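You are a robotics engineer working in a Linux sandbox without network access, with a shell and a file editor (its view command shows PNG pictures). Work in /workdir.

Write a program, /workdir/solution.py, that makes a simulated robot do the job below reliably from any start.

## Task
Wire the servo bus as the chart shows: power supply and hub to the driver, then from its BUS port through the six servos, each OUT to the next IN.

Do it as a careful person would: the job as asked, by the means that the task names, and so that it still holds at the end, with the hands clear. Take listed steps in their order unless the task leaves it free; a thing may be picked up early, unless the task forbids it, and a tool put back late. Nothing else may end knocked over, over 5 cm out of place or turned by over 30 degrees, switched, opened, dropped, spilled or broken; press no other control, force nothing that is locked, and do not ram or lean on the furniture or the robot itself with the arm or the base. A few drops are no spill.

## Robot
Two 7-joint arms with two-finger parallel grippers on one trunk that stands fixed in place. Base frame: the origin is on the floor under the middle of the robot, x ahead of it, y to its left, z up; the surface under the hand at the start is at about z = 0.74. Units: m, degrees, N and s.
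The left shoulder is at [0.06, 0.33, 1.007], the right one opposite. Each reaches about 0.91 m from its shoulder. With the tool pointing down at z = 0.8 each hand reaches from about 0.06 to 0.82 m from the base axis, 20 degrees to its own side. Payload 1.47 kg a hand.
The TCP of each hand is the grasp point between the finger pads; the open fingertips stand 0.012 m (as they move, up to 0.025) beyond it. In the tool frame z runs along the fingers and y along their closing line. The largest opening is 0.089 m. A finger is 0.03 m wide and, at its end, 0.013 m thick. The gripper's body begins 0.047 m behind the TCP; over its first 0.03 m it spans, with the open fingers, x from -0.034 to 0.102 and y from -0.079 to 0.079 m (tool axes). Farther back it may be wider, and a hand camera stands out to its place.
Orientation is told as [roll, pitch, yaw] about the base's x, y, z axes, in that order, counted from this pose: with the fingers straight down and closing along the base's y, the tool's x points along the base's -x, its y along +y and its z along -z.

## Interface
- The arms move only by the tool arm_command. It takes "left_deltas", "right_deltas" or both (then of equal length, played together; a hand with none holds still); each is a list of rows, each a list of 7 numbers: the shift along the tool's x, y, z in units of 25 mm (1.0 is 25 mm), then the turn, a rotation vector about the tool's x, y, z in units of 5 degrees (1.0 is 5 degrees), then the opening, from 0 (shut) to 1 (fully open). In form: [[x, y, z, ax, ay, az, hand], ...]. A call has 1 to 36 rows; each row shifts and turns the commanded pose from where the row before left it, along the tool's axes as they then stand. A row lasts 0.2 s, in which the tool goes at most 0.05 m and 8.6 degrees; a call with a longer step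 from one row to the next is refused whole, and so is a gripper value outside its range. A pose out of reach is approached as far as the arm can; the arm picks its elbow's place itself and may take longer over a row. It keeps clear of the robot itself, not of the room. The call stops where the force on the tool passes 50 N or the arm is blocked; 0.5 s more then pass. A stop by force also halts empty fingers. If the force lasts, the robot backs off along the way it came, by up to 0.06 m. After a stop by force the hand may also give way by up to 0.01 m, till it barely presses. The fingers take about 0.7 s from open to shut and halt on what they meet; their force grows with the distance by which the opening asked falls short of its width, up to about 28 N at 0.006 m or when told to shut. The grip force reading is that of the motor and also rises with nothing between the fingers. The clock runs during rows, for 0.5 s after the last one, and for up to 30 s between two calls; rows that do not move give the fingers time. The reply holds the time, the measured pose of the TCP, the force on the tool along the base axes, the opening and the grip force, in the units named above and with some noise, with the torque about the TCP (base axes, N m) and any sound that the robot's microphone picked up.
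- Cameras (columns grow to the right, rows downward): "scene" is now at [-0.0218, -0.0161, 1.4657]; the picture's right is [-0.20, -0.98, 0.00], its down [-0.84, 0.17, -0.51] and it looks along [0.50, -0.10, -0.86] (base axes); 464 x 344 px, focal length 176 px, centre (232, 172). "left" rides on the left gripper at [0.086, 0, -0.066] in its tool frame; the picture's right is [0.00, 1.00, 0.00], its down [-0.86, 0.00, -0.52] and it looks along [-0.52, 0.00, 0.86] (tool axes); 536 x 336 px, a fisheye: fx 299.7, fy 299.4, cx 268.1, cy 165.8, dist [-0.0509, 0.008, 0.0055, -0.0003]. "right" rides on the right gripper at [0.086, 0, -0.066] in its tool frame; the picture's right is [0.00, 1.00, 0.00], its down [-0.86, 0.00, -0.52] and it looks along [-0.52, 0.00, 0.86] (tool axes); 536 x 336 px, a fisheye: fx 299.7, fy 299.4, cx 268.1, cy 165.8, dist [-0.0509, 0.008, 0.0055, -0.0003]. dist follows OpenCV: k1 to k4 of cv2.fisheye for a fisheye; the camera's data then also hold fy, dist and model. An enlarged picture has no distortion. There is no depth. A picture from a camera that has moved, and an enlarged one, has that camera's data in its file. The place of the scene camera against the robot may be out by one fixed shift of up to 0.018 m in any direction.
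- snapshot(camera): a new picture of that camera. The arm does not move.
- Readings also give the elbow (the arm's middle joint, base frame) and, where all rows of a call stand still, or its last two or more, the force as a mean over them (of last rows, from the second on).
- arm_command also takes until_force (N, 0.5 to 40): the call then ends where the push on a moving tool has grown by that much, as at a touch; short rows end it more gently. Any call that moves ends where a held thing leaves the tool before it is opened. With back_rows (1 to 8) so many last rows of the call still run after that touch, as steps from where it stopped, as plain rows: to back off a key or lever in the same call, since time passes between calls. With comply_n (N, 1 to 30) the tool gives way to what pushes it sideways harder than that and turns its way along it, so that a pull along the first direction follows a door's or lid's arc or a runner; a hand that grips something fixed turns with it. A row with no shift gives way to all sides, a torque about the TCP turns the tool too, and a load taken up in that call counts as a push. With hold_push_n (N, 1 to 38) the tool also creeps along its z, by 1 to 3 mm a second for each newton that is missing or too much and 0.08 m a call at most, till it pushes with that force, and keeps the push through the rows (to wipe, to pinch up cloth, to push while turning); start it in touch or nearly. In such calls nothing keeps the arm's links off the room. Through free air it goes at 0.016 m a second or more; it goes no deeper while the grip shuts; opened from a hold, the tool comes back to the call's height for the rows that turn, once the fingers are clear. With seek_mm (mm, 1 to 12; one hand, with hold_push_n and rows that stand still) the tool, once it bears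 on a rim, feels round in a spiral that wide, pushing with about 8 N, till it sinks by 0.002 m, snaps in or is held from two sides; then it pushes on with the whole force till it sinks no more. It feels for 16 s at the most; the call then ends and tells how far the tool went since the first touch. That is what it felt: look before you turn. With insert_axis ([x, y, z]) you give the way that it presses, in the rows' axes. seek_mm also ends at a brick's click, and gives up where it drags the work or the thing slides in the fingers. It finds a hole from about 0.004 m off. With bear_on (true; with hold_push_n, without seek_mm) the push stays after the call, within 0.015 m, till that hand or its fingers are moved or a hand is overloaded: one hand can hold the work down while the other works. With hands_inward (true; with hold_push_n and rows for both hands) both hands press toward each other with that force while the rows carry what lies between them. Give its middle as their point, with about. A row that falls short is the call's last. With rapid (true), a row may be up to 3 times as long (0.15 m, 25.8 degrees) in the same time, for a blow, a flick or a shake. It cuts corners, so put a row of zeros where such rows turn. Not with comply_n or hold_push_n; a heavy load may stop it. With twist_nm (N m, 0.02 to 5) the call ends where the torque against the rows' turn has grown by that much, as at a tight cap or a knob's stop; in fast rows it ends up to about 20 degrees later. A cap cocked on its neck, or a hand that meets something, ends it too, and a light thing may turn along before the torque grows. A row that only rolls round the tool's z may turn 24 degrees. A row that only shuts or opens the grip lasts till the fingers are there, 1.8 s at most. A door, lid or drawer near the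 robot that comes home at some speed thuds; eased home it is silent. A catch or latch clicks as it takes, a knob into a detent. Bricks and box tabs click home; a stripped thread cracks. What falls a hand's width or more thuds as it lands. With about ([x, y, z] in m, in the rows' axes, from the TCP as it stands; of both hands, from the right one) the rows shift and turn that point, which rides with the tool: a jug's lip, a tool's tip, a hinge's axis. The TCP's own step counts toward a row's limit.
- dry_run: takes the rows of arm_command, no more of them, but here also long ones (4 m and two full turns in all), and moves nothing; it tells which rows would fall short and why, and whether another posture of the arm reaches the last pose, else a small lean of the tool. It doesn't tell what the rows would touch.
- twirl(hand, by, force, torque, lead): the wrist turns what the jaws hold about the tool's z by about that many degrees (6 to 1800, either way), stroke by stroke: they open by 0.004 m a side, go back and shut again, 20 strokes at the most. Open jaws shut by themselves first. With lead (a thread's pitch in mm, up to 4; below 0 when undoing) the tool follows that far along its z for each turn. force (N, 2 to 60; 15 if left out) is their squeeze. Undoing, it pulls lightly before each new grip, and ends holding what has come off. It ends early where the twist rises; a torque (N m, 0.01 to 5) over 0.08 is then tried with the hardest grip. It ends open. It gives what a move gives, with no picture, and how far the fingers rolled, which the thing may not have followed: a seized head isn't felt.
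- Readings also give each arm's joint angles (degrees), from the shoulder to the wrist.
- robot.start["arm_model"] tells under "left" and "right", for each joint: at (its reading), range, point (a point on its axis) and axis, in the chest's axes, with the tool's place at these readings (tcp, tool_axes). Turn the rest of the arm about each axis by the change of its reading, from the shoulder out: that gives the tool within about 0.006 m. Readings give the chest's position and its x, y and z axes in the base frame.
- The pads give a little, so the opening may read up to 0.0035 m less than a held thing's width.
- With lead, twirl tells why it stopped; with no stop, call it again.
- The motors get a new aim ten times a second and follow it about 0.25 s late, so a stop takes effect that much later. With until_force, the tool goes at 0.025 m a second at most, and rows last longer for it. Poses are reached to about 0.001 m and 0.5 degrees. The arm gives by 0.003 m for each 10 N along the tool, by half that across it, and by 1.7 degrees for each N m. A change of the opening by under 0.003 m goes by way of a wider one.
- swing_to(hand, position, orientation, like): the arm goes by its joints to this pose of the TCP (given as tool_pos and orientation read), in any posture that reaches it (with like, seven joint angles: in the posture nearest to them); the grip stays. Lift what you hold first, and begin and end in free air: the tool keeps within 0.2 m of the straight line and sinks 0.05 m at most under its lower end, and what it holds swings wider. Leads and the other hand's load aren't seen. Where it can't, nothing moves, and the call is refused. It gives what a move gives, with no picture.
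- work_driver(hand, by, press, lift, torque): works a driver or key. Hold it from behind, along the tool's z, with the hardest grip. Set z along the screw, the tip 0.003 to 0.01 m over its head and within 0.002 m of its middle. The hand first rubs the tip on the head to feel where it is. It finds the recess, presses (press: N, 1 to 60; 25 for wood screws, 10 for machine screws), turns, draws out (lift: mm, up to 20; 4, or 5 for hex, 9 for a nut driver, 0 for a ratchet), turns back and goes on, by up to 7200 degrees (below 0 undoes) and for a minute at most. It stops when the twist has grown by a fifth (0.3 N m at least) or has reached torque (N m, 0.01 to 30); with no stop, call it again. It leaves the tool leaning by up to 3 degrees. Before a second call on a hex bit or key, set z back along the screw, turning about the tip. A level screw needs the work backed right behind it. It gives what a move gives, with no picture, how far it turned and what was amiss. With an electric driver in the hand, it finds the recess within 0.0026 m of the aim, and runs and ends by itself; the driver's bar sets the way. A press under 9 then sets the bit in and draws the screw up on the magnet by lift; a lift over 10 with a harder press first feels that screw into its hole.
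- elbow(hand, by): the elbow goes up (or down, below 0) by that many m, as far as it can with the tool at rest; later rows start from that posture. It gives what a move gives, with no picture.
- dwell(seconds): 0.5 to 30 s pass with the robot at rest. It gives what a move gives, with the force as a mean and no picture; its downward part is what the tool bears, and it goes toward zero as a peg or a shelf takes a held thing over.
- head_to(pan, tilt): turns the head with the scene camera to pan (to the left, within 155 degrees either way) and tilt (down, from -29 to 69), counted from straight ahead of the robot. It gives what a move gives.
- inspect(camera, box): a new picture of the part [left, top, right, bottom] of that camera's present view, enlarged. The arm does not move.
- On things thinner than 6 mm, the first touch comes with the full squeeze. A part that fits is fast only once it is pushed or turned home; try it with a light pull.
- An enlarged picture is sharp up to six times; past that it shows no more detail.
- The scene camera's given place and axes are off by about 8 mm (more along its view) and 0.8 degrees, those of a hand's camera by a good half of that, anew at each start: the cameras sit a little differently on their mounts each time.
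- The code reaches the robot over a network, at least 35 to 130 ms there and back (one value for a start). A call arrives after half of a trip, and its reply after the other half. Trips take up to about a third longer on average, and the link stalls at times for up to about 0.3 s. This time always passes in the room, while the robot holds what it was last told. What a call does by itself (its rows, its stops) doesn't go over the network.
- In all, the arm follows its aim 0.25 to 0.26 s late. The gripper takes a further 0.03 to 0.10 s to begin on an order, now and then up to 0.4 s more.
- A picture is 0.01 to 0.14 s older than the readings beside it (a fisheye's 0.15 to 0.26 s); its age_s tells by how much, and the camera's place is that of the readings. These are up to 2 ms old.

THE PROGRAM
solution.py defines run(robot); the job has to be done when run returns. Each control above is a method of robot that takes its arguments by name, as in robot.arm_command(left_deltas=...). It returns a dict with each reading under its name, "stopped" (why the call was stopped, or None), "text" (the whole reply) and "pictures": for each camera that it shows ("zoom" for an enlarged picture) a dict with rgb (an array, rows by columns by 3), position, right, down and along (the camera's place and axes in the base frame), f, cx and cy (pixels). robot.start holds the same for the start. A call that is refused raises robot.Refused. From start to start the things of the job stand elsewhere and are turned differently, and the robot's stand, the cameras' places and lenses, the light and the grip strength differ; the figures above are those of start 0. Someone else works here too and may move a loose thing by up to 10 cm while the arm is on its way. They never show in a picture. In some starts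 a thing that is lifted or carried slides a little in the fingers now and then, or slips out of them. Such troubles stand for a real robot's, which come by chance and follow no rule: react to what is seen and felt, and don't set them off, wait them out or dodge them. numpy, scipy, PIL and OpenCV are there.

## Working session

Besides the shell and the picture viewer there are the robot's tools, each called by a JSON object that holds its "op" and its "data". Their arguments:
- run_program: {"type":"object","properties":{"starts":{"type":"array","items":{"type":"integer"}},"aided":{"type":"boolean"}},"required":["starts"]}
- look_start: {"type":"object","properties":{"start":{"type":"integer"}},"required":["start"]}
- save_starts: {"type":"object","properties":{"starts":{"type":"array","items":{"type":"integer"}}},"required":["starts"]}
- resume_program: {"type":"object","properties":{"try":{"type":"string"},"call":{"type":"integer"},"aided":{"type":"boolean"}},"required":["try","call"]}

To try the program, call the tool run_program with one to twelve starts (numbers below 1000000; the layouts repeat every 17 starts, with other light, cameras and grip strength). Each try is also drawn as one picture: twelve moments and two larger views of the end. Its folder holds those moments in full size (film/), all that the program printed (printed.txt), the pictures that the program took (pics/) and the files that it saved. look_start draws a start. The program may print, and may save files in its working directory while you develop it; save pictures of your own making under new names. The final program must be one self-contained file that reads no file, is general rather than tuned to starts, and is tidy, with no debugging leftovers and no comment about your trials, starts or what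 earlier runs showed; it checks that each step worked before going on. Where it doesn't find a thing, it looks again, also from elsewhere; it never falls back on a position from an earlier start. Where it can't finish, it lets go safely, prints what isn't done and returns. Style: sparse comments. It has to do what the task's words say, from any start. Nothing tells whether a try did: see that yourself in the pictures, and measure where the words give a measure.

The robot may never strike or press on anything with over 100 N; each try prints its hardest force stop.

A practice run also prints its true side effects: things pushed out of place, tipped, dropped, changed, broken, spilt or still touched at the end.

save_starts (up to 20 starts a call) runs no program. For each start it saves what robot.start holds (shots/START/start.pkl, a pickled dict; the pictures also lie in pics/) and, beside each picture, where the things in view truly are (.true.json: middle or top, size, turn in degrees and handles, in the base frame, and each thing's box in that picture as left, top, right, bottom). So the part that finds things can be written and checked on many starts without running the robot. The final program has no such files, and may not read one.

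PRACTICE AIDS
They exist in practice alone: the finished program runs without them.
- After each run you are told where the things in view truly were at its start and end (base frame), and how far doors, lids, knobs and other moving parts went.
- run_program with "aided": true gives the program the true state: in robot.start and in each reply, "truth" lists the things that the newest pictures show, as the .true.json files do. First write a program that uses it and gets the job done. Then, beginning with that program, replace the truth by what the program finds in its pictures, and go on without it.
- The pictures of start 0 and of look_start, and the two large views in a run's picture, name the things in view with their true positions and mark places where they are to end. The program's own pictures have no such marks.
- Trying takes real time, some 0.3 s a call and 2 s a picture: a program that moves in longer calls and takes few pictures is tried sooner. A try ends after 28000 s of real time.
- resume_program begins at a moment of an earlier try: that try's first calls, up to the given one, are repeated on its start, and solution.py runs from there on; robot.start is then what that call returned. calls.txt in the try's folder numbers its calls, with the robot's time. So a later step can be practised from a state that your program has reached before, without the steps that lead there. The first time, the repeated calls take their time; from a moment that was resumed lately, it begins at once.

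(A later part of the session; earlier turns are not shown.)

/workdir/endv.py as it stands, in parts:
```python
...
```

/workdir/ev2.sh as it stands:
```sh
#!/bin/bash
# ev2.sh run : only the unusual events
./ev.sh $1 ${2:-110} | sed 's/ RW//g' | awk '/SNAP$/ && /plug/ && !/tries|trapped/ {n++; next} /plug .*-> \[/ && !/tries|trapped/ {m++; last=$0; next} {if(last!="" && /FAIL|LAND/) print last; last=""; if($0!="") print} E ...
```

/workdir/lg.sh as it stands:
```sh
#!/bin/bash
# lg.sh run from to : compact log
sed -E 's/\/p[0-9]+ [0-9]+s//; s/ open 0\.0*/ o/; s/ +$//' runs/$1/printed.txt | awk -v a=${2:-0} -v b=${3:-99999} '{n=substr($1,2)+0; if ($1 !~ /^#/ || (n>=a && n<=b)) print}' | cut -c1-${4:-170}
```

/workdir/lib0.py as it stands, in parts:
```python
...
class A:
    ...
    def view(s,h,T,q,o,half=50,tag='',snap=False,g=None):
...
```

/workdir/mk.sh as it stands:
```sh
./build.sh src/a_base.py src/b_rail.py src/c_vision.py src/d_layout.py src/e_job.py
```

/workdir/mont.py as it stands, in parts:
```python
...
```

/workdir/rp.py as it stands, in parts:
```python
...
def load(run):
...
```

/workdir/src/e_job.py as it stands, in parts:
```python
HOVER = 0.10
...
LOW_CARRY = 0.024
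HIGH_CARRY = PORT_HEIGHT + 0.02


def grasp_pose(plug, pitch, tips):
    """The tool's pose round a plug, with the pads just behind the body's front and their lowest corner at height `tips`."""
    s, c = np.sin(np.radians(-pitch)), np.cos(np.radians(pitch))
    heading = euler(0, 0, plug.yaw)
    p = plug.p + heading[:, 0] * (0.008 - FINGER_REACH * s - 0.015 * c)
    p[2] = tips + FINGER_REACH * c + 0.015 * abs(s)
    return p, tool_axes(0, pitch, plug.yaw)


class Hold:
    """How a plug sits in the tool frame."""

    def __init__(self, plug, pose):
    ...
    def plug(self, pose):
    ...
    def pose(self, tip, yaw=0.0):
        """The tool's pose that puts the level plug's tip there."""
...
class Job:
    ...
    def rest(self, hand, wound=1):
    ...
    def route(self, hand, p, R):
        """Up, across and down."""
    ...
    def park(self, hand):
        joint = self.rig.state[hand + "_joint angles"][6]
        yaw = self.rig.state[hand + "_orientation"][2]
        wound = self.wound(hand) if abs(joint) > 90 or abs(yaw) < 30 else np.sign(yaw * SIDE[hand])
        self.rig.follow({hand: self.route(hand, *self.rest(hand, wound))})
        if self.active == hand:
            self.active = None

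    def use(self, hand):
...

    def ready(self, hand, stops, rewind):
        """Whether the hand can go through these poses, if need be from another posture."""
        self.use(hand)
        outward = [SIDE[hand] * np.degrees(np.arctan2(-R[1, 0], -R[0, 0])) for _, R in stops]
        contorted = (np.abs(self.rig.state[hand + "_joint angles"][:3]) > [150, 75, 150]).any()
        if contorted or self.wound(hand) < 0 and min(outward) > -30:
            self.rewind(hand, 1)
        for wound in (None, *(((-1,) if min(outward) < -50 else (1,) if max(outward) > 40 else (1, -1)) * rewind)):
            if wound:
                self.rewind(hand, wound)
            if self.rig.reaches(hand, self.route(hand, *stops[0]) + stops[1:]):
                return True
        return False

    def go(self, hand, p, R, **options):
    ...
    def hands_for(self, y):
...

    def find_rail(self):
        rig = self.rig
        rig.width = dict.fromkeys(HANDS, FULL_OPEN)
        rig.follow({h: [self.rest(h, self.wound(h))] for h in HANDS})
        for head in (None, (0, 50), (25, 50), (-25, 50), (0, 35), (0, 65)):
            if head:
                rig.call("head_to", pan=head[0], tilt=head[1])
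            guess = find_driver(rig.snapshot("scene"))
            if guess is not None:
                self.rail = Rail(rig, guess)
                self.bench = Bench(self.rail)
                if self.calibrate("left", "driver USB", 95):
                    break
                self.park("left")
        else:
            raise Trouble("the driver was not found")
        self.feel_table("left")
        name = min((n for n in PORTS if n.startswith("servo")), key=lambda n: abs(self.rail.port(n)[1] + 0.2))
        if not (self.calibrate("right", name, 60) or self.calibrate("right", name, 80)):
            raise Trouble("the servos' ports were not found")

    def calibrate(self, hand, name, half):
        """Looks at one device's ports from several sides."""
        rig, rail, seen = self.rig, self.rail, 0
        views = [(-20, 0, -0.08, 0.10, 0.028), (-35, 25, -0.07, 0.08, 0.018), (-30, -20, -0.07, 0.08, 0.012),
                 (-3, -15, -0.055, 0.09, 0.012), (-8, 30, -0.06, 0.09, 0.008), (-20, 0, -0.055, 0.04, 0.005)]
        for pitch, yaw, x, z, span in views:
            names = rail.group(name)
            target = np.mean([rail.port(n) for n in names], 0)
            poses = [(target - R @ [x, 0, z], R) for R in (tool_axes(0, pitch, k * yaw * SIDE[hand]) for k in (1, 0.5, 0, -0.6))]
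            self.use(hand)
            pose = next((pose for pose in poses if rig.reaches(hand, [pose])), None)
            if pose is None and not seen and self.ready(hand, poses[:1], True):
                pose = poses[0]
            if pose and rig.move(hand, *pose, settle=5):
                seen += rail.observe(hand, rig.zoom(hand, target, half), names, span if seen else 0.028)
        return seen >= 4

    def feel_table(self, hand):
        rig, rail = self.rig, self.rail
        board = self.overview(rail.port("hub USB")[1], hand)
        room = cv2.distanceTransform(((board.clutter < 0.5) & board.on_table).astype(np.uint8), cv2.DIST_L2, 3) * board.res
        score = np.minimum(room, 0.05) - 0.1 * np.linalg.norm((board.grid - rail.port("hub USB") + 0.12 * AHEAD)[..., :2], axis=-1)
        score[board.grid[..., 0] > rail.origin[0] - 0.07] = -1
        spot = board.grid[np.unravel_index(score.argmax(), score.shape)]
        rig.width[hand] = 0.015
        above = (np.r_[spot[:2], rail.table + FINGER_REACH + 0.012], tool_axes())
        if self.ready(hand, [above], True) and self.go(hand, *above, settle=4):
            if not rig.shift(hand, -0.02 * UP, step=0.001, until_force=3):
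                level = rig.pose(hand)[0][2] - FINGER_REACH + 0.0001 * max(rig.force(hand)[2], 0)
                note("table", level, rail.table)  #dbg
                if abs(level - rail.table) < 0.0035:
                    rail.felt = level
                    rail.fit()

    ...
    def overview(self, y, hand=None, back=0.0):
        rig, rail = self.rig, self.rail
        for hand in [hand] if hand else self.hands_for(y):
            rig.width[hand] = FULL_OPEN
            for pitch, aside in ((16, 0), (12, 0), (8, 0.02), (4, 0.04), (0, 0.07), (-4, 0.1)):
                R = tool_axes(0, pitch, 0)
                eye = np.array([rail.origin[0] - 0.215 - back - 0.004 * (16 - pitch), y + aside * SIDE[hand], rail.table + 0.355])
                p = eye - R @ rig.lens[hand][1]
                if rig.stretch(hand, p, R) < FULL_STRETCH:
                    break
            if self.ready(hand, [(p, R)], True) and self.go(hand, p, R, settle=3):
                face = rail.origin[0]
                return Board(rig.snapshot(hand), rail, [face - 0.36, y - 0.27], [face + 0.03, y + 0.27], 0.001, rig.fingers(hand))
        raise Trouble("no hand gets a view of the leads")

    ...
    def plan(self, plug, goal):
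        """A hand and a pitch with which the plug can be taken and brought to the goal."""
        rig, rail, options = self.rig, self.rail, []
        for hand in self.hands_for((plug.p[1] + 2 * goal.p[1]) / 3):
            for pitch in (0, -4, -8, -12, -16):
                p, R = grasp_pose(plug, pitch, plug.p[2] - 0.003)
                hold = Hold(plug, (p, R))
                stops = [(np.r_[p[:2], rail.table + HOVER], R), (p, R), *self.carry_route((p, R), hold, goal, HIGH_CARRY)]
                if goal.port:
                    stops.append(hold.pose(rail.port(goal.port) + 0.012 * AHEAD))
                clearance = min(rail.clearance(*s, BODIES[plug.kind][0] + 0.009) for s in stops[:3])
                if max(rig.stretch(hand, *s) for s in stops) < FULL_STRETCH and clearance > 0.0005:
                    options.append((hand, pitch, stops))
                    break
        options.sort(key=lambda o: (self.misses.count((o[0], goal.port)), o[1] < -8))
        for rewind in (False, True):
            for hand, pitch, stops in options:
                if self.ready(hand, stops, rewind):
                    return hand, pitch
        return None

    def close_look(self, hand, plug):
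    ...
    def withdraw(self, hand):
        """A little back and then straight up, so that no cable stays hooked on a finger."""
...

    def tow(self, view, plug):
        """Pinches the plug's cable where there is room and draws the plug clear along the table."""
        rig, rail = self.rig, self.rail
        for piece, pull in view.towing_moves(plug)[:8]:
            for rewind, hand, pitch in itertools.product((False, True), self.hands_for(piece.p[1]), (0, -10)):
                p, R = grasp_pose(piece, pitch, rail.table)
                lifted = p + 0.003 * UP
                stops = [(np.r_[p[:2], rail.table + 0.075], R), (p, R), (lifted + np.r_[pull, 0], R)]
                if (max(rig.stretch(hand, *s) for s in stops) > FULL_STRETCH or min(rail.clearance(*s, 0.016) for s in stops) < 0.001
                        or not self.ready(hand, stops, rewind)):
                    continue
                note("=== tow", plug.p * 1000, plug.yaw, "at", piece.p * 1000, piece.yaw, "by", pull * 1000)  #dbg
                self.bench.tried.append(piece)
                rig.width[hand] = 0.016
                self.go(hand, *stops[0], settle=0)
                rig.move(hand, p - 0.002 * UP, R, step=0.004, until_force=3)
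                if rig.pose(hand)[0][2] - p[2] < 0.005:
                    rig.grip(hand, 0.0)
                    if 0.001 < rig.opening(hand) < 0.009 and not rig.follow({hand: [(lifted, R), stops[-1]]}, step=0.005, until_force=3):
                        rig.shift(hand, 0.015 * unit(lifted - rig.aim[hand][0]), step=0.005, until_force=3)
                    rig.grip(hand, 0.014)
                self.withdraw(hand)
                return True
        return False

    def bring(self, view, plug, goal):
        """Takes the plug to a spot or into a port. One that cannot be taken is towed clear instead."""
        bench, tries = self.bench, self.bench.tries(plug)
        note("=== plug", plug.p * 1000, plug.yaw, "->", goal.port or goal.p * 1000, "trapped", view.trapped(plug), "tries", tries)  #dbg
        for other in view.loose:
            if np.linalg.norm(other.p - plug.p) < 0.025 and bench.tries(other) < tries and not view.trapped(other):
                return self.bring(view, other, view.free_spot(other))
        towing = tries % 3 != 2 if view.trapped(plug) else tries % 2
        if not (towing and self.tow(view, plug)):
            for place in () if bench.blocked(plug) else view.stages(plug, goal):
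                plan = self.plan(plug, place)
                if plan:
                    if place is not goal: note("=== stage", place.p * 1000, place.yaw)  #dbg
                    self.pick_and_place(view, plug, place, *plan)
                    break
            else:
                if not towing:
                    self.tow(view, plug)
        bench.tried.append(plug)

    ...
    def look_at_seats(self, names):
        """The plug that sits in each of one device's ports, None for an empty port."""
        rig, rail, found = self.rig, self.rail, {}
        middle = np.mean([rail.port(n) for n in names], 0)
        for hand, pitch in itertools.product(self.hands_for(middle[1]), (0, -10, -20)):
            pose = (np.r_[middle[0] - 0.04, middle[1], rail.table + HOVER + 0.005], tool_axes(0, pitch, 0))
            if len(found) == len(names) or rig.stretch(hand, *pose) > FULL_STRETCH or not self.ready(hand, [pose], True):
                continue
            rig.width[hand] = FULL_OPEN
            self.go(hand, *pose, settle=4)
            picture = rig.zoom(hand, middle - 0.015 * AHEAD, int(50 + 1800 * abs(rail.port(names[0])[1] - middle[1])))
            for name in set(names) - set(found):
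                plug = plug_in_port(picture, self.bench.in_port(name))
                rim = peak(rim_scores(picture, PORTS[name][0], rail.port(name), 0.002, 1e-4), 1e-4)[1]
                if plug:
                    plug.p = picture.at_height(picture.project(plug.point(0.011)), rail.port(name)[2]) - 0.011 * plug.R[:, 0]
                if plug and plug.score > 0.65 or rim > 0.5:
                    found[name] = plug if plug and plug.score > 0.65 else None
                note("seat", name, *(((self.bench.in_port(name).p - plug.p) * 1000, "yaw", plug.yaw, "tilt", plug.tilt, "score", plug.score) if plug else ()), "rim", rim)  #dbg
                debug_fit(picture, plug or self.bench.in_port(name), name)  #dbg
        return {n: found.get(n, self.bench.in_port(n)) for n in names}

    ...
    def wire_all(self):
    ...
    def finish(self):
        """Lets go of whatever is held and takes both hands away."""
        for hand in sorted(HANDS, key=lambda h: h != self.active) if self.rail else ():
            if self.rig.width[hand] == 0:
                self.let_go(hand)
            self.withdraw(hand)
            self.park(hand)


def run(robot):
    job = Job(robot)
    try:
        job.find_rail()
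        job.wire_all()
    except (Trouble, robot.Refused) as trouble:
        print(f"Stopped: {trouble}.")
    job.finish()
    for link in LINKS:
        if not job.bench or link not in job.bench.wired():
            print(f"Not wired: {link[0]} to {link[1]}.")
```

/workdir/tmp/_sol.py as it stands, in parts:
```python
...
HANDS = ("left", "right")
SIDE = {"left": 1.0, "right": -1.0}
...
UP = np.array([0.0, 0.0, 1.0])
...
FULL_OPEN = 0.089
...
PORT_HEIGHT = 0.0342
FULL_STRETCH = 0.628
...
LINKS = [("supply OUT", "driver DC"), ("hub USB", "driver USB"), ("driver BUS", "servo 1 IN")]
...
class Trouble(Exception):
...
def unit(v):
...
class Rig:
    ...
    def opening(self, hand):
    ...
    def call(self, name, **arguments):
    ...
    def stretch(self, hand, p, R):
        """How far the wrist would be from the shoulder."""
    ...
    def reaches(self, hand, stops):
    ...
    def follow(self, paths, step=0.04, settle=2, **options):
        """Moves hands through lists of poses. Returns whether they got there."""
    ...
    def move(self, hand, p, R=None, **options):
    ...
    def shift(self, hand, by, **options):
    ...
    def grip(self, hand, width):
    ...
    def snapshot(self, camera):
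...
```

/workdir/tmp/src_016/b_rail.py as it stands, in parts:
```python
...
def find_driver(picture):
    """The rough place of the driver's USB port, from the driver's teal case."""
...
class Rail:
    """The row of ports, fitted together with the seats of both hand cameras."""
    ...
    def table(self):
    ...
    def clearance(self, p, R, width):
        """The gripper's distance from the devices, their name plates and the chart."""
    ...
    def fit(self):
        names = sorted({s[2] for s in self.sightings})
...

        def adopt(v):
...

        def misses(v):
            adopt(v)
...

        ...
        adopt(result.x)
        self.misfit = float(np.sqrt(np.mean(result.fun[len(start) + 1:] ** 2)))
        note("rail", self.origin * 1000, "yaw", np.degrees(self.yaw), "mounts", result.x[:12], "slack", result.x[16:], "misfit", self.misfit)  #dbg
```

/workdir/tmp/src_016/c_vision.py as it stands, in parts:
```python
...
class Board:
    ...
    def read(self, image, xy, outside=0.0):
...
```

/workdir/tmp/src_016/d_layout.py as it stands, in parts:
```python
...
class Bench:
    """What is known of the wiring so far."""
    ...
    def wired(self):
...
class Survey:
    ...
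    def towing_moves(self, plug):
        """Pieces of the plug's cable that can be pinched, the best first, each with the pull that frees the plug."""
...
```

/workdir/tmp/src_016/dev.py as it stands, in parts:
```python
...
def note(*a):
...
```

```bash
cd /workdir && cat > t32.py <<'E'
import pickle,glob,numpy as np
rows=[]
for run in sorted(glob.glob("runs/01[456]_*")):
    log=[e for e in pickle.load(open(f"{run}/log.pkl","rb")) if "refused" not in e[2]]
    for i,(n,kw,r) in enumerate(log):
        if n!="arm_command": continue
        for h in ("left","right"):
            d=kw.get(h+"_deltas")
            if d and len(d)==2 and not any(d[0]):
                s=1 if h=="left" else -1
                out=s*r[h+"_orientation"][2]
                if out<-30: rows.append((out,run[5:],i,h,np.round(r[h+"_tool_pos"],2).tolist(),np.round(r[h+"_joint angles"]).astype(int).tolist()))
rows.sort()
for r in rows: print(*r)
E
python3 t32.py | cut -c1-130 | awk 'NR<=70'; python3 t32.py | wc -l
```

```text
-158.1 014_start14 263 left [0.55, 0.27, 0.77] [-43, 37, 52, 120, -43, 44, 58]
-120.4 015_start21 155 left [0.49, 0.21, 0.77] [-105, -31, 122, 130, 43, 40, 45]
-92.6 014_start15 165 left [0.43, 0.09, 0.77] [-75, -49, 107, 129, 63, 55, 78]
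-89.8 014_start2 537 right [0.31, -0.34, 0.77] [-44, -19, 51, 171, 35, 26, 64]
-87.8 014_start14 166 left [0.56, 0.16, 0.77] [-110, -48, 122, 110, 52, 53, 77]
-81.0 016_start35 159 left [0.58, 0.14, 0.77] [-109, -54, 119, 104, 56, 58, 85]
-80.2 016_start35 176 left [0.59, 0.11, 0.77] [-110, -55, 120, 100, 55, 60, 90]
-79.0 016_start39 180 left [0.52, 0.15, 0.77] [-98, -47, 115, 120, 57, 52, 85]
-78.3 016_start35 130 left [0.55, 0.18, 0.77] [-108, -47, 119, 116, 54, 52, 83]
-78.2 015_start32 223 left [0.41, 0.13, 0.77] [-52, 96, 93, 136, -92, 96, -175]
-78.2 016_start36 181 left [0.37, 0.08, 0.77] [137, -56, -99, 137, -71, 60, -171]
-77.5 014_start14 149 left [0.57, 0.12, 0.77] [-106, -54, 119, 106, 57, 57, 90]
-77.4 015_start22 184 left [0.52, 0.15, 0.77] [-98, -48, 114, 120, 57, 53, 86]
-77.0 015_start31 153 left [0.57, 0.09, 0.77] [-106, -56, 118, 101, 57, 60, 94]
-76.8 016_start26 190 left [0.38, 0.2, 0.77] [57, 29, -46, 126, -146, -38, -90]
-76.8 016_start34 284 left [0.38, -0.0, 0.77] [152, -73, -96, 124, -80, 76, -163]
-74.3 014_start8 168 left [0.36, 0.13, 0.77] [124, -54, -95, 146, -72, 58, -171]
-73.9 016_start30 212 left [0.43, 0.14, 0.77] [126, -86, -90, 133, -87, 87, -174]
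-73.7 014_start13 160 left [0.43, 0.14, 0.77] [127, -84, -90, 133, -86, 86, -175]
-72.6 014_start9 164 left [0.39, 0.2, 0.77] [57, 31, -47, 124, -144, -40, -87]
-72.1 015_start19 181 left [0.39, 0.08, 0.77] [139, -50, -102, 136, -66, 54, -169]
-70.1 015_start18 166 left [0.57, 0.07, 0.77] [-103, -59, 116, 100, 60, 62, 102]
-69.0 016_start38 191 left [0.59, 0.25, 0.77] [-122, -47, 124, 109, 50, 53, 87]
-67.0 015_start23 148 left [0.54, 0.07, 0.77] [-33, 89, 91, 105, -89, 90, -175]
-66.6 014_start3 693 right [0.32, -0.39, 0.77] [-60, -17, 58, 168, 36, 26, 76]
-65.1 016_start37 600 left [0.4, 0.14, 0.77] [128, -47, -102, 140, -66, 52, -170]
-64.4 016_start37 710 right [0.36, -0.33, 0.77] [-69, -19, 78, 162, 41, 29, 86]
-64.0 016_start26 554 right [0.28, -0.24, 0.77] [85, -69, -84, 168, -80, 70, -172]
-63.6 015_start27 415 right [0.26, -0.39, 0.77] [28, -47, -70, 176, -67, 48, 140]
-62.9 016_start35 511 left [0.57, 0.23, 0.77] [-115, -48, 120, 113, 54, 54, 93]
-62.7 014_start13 410 right [0.31, -0.3, 0.77] [-28, -20, 47, 172, 34, 26, 103]
-62.5 014_start13 207 left [0.47, 0.02, 0.77] [151, -84, -92, 112, -86, 86, -159]
-62.5 014_start7 151 left [0.37, 0.06, 0.77] [142, -52, -102, 135, -67, 57, -156]
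-62.5 016_start30 472 right [0.31, -0.29, 0.77] [-29, -20, 47, 172, 34, 26, 103]
-62.4 014_start15 123 left [0.42, 0.15, 0.77] [125, -52, -100, 138, -68, 56, -170]
-62.3 015_start29 383 right [0.35, -0.35, 0.77] [-67, -19, 74, 164, 42, 28, 86]
-62.0 014_start9 414 right [0.28, -0.25, 0.77] [-11, -22, 42, 174, 34, 27, 116]
-61.6 015_start29 133 left [0.43, 0.05, 0.77] [150, -48, -110, 125, -61, 54, -164]
-60.9 016_start38 627 left [0.59, -0.03, 0.77] [-24, 86, 84, 96, -90, 68, -169]
-60.9 016_start40 530 right [0.44, -0.34, 0.77] [-107, -26, 110, 144, 45, 36, 85]
-60.3 014_start15 187 left [0.4, 0.09, 0.77] [142, -40, -108, 136, -57, 46, -165]
-60.1 016_start30 263 left [0.48, 0.02, 0.77] [-15, 44, 56, 114, -49, 50, -171]
-58.7 015_start32 403 right [0.35, -0.24, 0.77] [97, -60, -89, 155, -76, 63, -170]
-58.5 016_start24 171 left [0.39, 0.06, 0.77] [-33, 40, 71, 135, -56, 46, -159]
-58.1 014_start11 162 left [0.56, 0.14, 0.77] [-42, 74, 81, 108, -78, 77, -174]
-58.1 014_start14 371 right [0.57, 0.04, 0.77] [166, -88, -92, 86, -88, 84, -166]
-57.6 014_start15 376 right [0.35, -0.24, 0.77] [96, -56, -90, 155, -73, 59, -170]
-57.1 015_start17 265 left [0.41, 0.12, 0.77] [135, -42, -106, 137, -60, 48, -164]
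-56.0 014_start3 495 right [0.49, -0.09, 0.77] [-31, 46, 64, 120, -56, 52, -170]
-56.0 014_start8 98 left [0.42, 0.25, 0.77] [46, 33, -44, 120, -144, -41, -78]
-55.9 014_start10 557 right [0.27, -0.31, 0.77] [-7, -27, 19, 181, 20, 26, 117]
-55.9 015_start17 383 right [0.35, -0.05, 0.77] [150, -33, -110, 140, -51, 40, -156]
-55.8 014_start14 510 right [0.54, -0.22, 0.77] [-107, -47, 116, 120, 57, 52, 99]
-55.1 015_start21 234 left [0.64, 0.02, 0.77] [-16, 86, 86, 77, -85, 83, -174]
-55.0 016_start38 263 left [0.64, 0.02, 0.77] [-15, 79, 77, 78, -77, 76, -175]
-54.1 015_start32 458 right [0.33, -0.36, 0.77] [-54, -18, 59, 168, 36, 26, 95]
-53.7 015_start23 251 right [0.5, -0.01, 0.77] [-4, 40, 45, 109, -39, 47, -172]
-53.5 015_start23 368 right [0.42, -0.27, 0.77] [-79, 68, 87, 143, -79, 71, -172]
-53.2 014_start15 431 right [0.32, -0.36, 0.77] [-53, -18, 56, 168, 35, 26, 97]
-53.0 016_start28 200 left [0.55, 0.14, 0.77] [-38, 59, 70, 111, -65, 63, -172]
-52.9 016_start36 369 right [0.29, -0.09, 0.77] [128, -6, -85, 158, -14, 24, -176]
-52.8 014_start16 161 left [0.6, 0.15, 0.77] [-37, 75, 79, 98, -77, 78, -174]
-51.7 014_start16 411 right [0.51, -0.21, 0.77] [-55, 59, 76, 124, -69, 63, -172]
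-51.5 016_start30 573 left [0.46, 0.27, 0.77] [108, -67, -96, 135, -77, 70, -172]
-51.4 015_start21 198 left [0.65, 0.1, 0.77] [-118, -65, 119, 83, 59, 68, 120]
-51.1 014_start7 253 right [0.41, -0.05, 0.77] [153, -40, -114, 129, -53, 46, -156]
-51.1 015_start19 334 right [0.33, -0.1, 0.77] [142, -16, -106, 151, -32, 28, -167]
-51.1 016_start24 294 right [0.41, -0.05, 0.77] [143, -70, -97, 127, -77, 73, -144]
-51.1 016_start38 227 left [0.64, 0.1, 0.77] [-25, 91, 92, 82, -91, 92, -175]
-48.7 015_start27 161 left [0.44, 0.03, 0.77] [-4, 29, 43, 124, -32, 38, -167]
138
```

```bash
cd /workdir && python3 - <<'E'
import re
p="src/e_job.py"; s=open(p).read()
def rep(a,b,n=1):
    global s
    assert s.count(a)==n,(a,s.count(a))
    s=s.replace(a,b)

rep('''HIGH_CARRY = PORT_HEIGHT + 0.02

''','''HIGH_CARRY = PORT_HEIGHT + 0.02
CROSS_LIMIT = 0.22


def demands(hand, stops):
    """How far these poses take the hand across the middle, and its least and greatest turn outward."""
    turns = [SIDE[hand] * np.degrees(np.arctan2(-R[1, 0], -R[0, 0])) for _, R in stops]
    return max(-SIDE[hand] * p[1] for p, _ in stops), min(turns), max(turns)


def effort(hand, stops):
    across, least, _ = demands(hand, stops)
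    return int(across > 0.1) + int(across > 0.15) + int(least < -50)

''')
rep('''        self.rig.follow({hand: self.route(hand, *self.rest(hand, wound))})
''','''        if not self.go(hand, *self.rest(hand, wound)):
            self.rig.move(hand, *self.rest(hand, wound), until_force=8)
''')
a=s.index("    def ready("); b=s.index("    def go(")
s=s[:a]+'''    def ready(self, hand, stops):
        """Whether the hand can go through these poses and up again, if need be from another posture."""
        across, least, most = demands(hand, stops)
        if across > CROSS_LIMIT:
            return False
        self.use(hand)
        contorted = (np.abs(self.rig.state[hand + "_joint angles"][:3]) > [150, 75, 150]).any()
        suited = not contorted and (least > -50 if self.wound(hand) > 0 else least < -30)
        p, R = stops[-1]
        rise = (np.r_[p[:2], max(p[2], self.rail.table + HOVER + 0.01)], R)
        for wound in [None] * suited + ([-1, 1] if least < -50 else [1] if most > 40 else [1, -1]):
            if wound:
                self.rewind(hand, wound)
            if self.rig.reaches(hand, [*self.route(hand, *stops[0]), *stops[1:], rise]):
                return True
        return False

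'''+s[b:]
a=s.index("    def find_rail("); b=s.index("        self.feel_table(\"left\")")
s=s[:a]+'''    def driver_guesses(self):
        """Rough places of the driver, from each camera and then with the head turned."""
        for camera in ("scene", *HANDS):
            yield find_driver(self.rig.snapshot(camera))
        for pan, tilt in ((0, 50), (25, 50), (-25, 50), (0, 35), (0, 65)):
            self.rig.call("head_to", pan=pan, tilt=tilt)
            yield find_driver(self.rig.snapshot("scene"))

    def close_in(self, guess):
        """Looks down on the driver till it lies where it is expected, and then at its ports."""
        for _ in range(3):
            self.rail = Rail(self.rig, guess)
            guess = find_driver(self.overview(guess[1], "left").picture)
            note("guess", self.rail.origin * 1000, "->", None if guess is None else guess * 1000)  #dbg
            if guess is None:
                return False
            if np.linalg.norm(guess - self.rail.origin) < 0.03:
                self.rail = Rail(self.rig, guess)
                return self.calibrate("left", "driver USB", 95)
        return False

    def find_rail(self):
        rig = self.rig
        rig.width = dict.fromkeys(HANDS, FULL_OPEN)
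        rig.follow({h: [self.rest(h, self.wound(h))] for h in HANDS})
        for guess in self.driver_guesses():
            if guess is not None:
                if self.close_in(guess):
                    break
                self.park("left")
        else:
            raise Trouble("the driver was not found")
'''+s[b:]
rep('''            raise Trouble("the servos' ports were not found")
''','''            raise Trouble("the servos' ports were not found")
        self.bench = Bench(self.rail)
''')
rep('''        """Looks at one device's ports from several sides."""''','''        """Looks at one device's ports from several sides; goes close only once they were seen."""''')
rep('''        for pitch, yaw, x, z, span in views:
            names''','''        for index, (pitch, yaw, x, z, span) in enumerate(views):
            if seen < index - 2:
                return False
            names''')
rep("self.ready(hand, poses[:1], True)","self.ready(hand, poses[:1])")
rep("self.ready(hand, [above], True)","self.ready(hand, [above])")
rep("self.ready(hand, [(p, R)], True)","self.ready(hand, [(p, R)])")
rep("self.ready(hand, [pose], True)","self.ready(hand, [pose])")
rep("        for hand in [hand] if hand else self.hands_for(y):\n","        for hand in 2 * ([hand] if hand else self.hands_for(y)):\n")
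rep('''        options.sort(key=lambda o: (self.misses.count((o[0], goal.port)), o[1] < -8))
        for rewind in (False, True):
            for hand, pitch, stops in options:
                if self.ready(hand, stops, rewind):
                    return hand, pitch
        return None
''','''        options.sort(key=lambda o: (self.misses.count((o[0], goal.port)), effort(o[0], o[2]) + (o[1] < -8)))
        return next(((hand, pitch) for hand, pitch, stops in options if self.ready(hand, stops)), None)
''')
a=s.index("    def tow("); b=s.index("    def bring(")
s=s[:a]+'''    def tow(self, view, plug):
        """Pinches the plug's cable where there is room and draws the plug clear along the table."""
        rig, rail = self.rig, self.rail
        for piece, pull in view.towing_moves(plug)[:8]:
            options = []
            for hand, pitch in itertools.product(self.hands_for(piece.p[1]), (0, -10)):
                p, R = grasp_pose(piece, pitch, rail.table)
                stops = [(np.r_[p[:2], rail.table + 0.075], R), (p, R), (p + 0.003 * UP, R), (p + np.r_[pull, 0.003], R)]
                if max(rig.stretch(hand, *s) for s in stops) < FULL_STRETCH and min(rail.clearance(*s, 0.016) for s in stops) > 0.001:
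                    options.append((hand, stops))
            for hand, stops in sorted(options, key=lambda o: effort(*o)):
                if self.ready(hand, stops):
                    note("=== tow", plug.p * 1000, plug.yaw, "at", piece.p * 1000, piece.yaw, "by", pull * 1000)  #dbg
                    self.bench.tried.append(piece)
                    self.drag(hand, stops)
                    return True
        return False

    def drag(self, hand, stops):
        rig, (above, (p, R), *way) = self.rig, stops
        rig.width[hand] = 0.016
        if self.go(hand, *above, settle=2):
            rig.move(hand, p - 0.002 * UP, R, step=0.004, until_force=3)
        if np.linalg.norm(rig.pose(hand)[0] - p) < 0.005:
            rig.grip(hand, 0.0)
            if 0.001 < rig.opening(hand) < 0.009 and not rig.follow({hand: way}, step=0.005, until_force=3):
                rig.shift(hand, 0.015 * unit(way[0][0] - rig.aim[hand][0]), step=0.005, until_force=3)
            rig.grip(hand, 0.014)
        self.withdraw(hand)

'''+s[b:]
a=s.index("def run(robot):")
s=s[:a]+'''def run(robot):
    job = Job(robot)
    for _ in range(2):
        try:
            if not job.bench:
                job.find_rail()
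            job.wire_all()
            break
        except Exception as trouble:
            note(_tb.format_exc())  #dbg
            print(f"Interrupted: {trouble}.")
        finally:
            job.finish()
    for link in LINKS:
        if not job.bench or link not in job.bench.wired():
            print(f"Not wired: {link[0]} to {link[1]}.")
'''
rep('''        """Lets go of whatever is held and takes both hands away."""
''','''        """Lets go of whatever is held and takes both hands away."""
        self.view = None
''')
open(p,"w").write(s)
p="src/b_rail.py"; s=open(p).read()
rep("        self.misfit = float(np.sqrt(np.mean(result.fun[len(start) + 1:] ** 2)))\n","        self.misfit = float(np.sqrt(np.mean(result.fun[len(start) + 1:] ** 2)))  #dbg\n")
open(p,"w").write(s)
E
grep -n "ready(" src/e_job.py; cat build.sh; cat ev.sh; for r in runs/016_*; do echo == $r; ./ev2.sh ${r#runs/} 100 | grep -v "^#.*INJECT drop" | grep -i -E "unconf|reseat|HOOK|CRASH|Stopped|pop|thud|stage" | head -8; done
```

```text
90:    def ready(self, hand, stops):
167:            if pose is None and not seen and self.ready(hand, poses[:1]):
182:        if self.ready(hand, [above]) and self.go(hand, *above, settle=4):
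202:            if self.ready(hand, [(p, R)]) and self.go(hand, p, R, settle=3):
240:        return next(((hand, pitch) for hand, pitch, stops in options if self.ready(hand, stops)), None)
466:                if self.ready(hand, stops):
529:            if len(found) == len(names) or rig.stretch(hand, *pose) > FULL_STRETCH or not self.ready(hand, [pose]):
#!/bin/bash
# usage: build.sh parts...   (dev build)
cd /workdir; cat "$@" src/dev.py > solution.py; python3 -c "import ast;ast.parse(open('solution.py').read())"
#!/bin/bash
# ev.sh run : event summary
grep -E "===|FAIL|heard|Stopped|Not wired|CRASH|Error|REFUSED|rewound|sought|Trace|File|EASE|HOOKED|pulled|LAND" runs/$1/printed.txt | sed -E 's/\/p[0-9]+ [0-9]+s//; s/([0-9]{2,})\.[0-9]+/\1/g; s/ 74[0-9]\]/]/g; s/([0-9]\.[0-9])[0-9]+/\1/g; s/ trapped False//; s/ tries 0//; s/=== //; s/rewound ([a-z]+ -?1).*/rewound \1/' | cut -c1-${2:-130} | awk '/heard: snap/{printf " SNAP"; next} /rewound/{printf " RW"; next} {printf "\n%s",$0}'; echo
== runs/016_start24
#453 heard: pop
== runs/016_start25
Stopped: the driver was not found.
== runs/016_start26
#269 heard: pop
== runs/016_start28
#439 heard: pop
== runs/016_start30
#291 sought [8.7 -0.1 -1.5] stopped in row 3 (left hand): it sank and bears again, or is held from t
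#510 heard: pop
== runs/016_start34
#314 sought [9.6 0.3 -1.3] stopped in row 3 (right hand): it sank and bears again, or is held from t
#362 sought [9.0 0.5 -1.3] stopped in row 3 (right hand): it sank and bears again, or is held from t
#492 sought [1.2 0.2 -0.6] stopped in row 3 (right hand): it sank and bears again, or is held from t
#602 heard: pop
== runs/016_start35
#362 heard: pop
== runs/016_start36
Stopped: no hand gets a view of the leads.
== runs/016_start37
#577 heard: pop
#658 heard: thud
== runs/016_start38
#454 heard: pop
== runs/016_start39
#519 heard: pop
== runs/016_start40
#405 heard: pop
```

```bash
cd /workdir && python3 endv.py 016
```

```text
(400, 640, 3)
```

View /workdir/tmp/m.jpg

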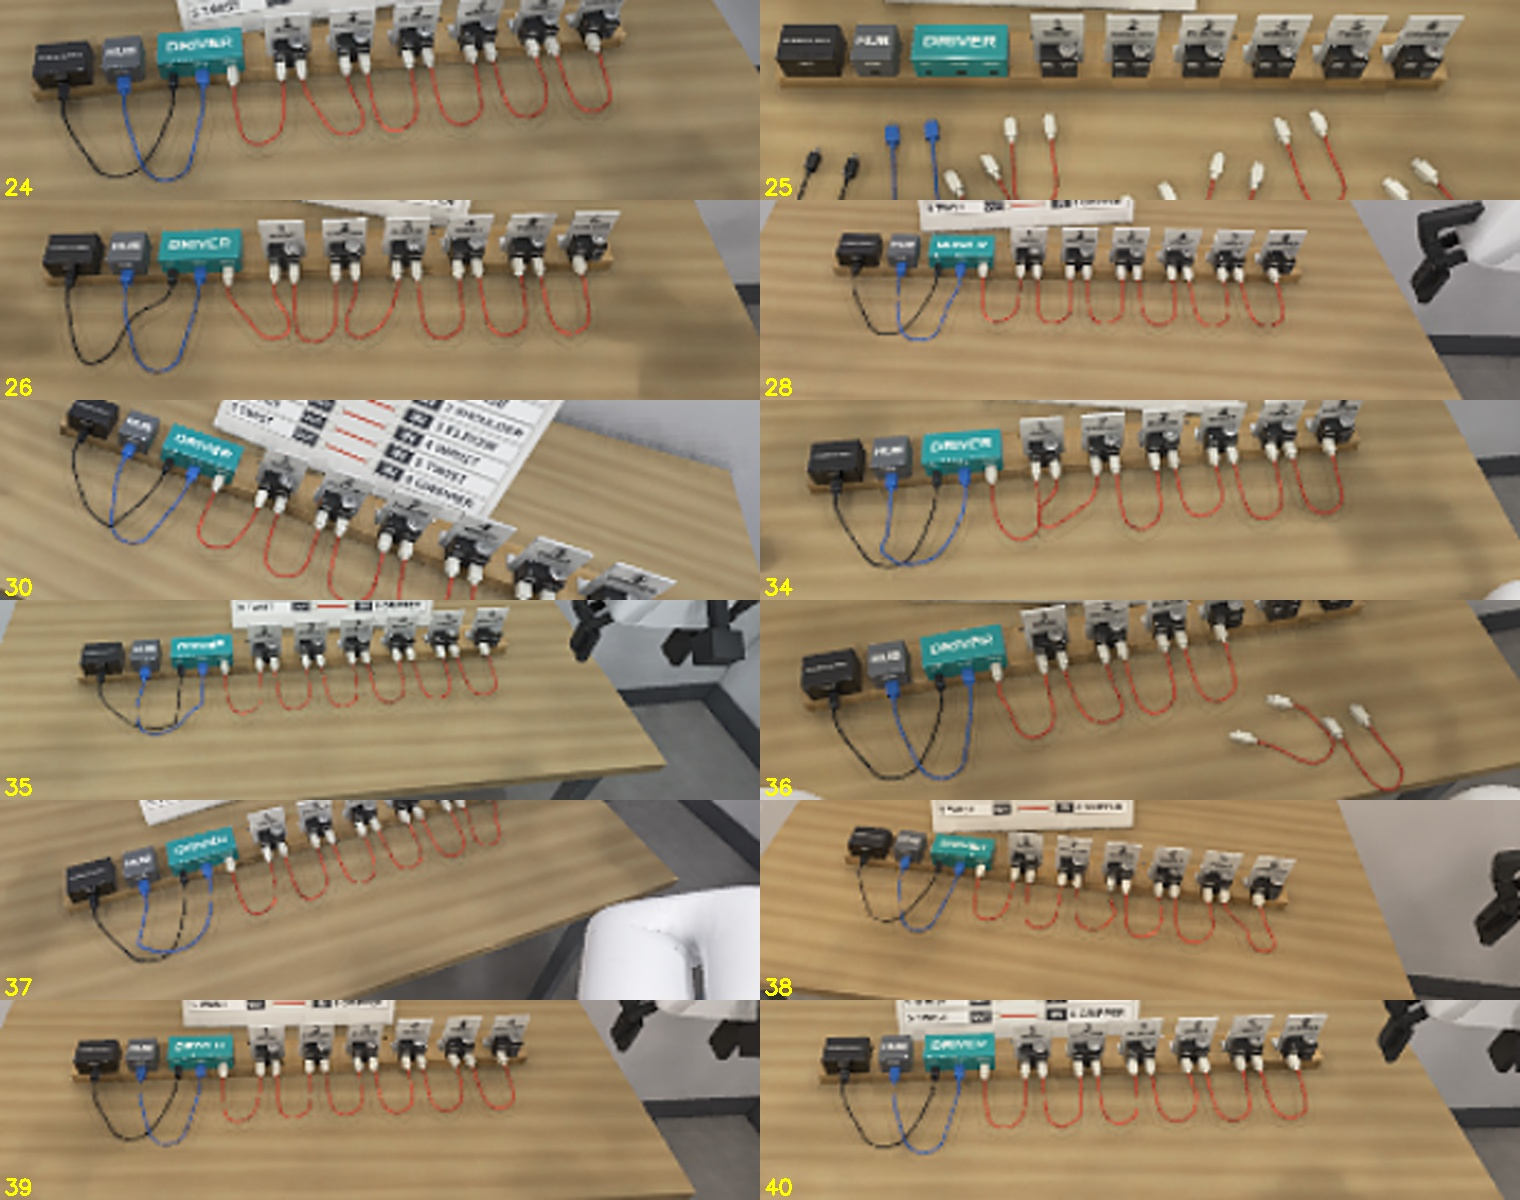

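```bash
cd /workdir && ./lg.sh 016_start37 652 662 150 | grep -v pair; cat src/{a_base,b_rail,c_vision,d_layout,e_job,dev,stress}.py > solution.py; python3 -c "import ast;ast.parse(open('solution.py').read())"; rm -rf tmp/src_017; cp -r src tmp/src_017
```

```text
#653 right at [0.363 -0.1945 0.7831] [-0.2 2.1 -0.2] off [-0 -0.4 -1.8] F [0.2 0 0.2] o13
#654 right at [0.3624 -0.1942 0.7664] [-0.3 2.2 -0.2] off [-0.6 -0.1 -0.5] F [-0.3 0.14 1.13] o13
#655 right grip 17 -> 17.3 0.7 F [-0.11 -0.11 1.04]
#656 right at [0.3619 -0.1949 0.8485] [-0.2 2.1 -0.2] off [-0.9 -0.7 -1.8] F [-0.08 -0.02 -0.22] o173
#658 heard: thud
#658 right at [0.4237 -0.4786 1.007] [-0.2 16.3 -0.2] off [-0.4 1.7 -0.8] F [0.05 -0.34 0.15] o888
#661 right at [0.3851 -0.4187 1.008] [-0.1 16.2 0.2] off [1 1.6 0.6] F [-0.02 0.56 -0.07] o888
```

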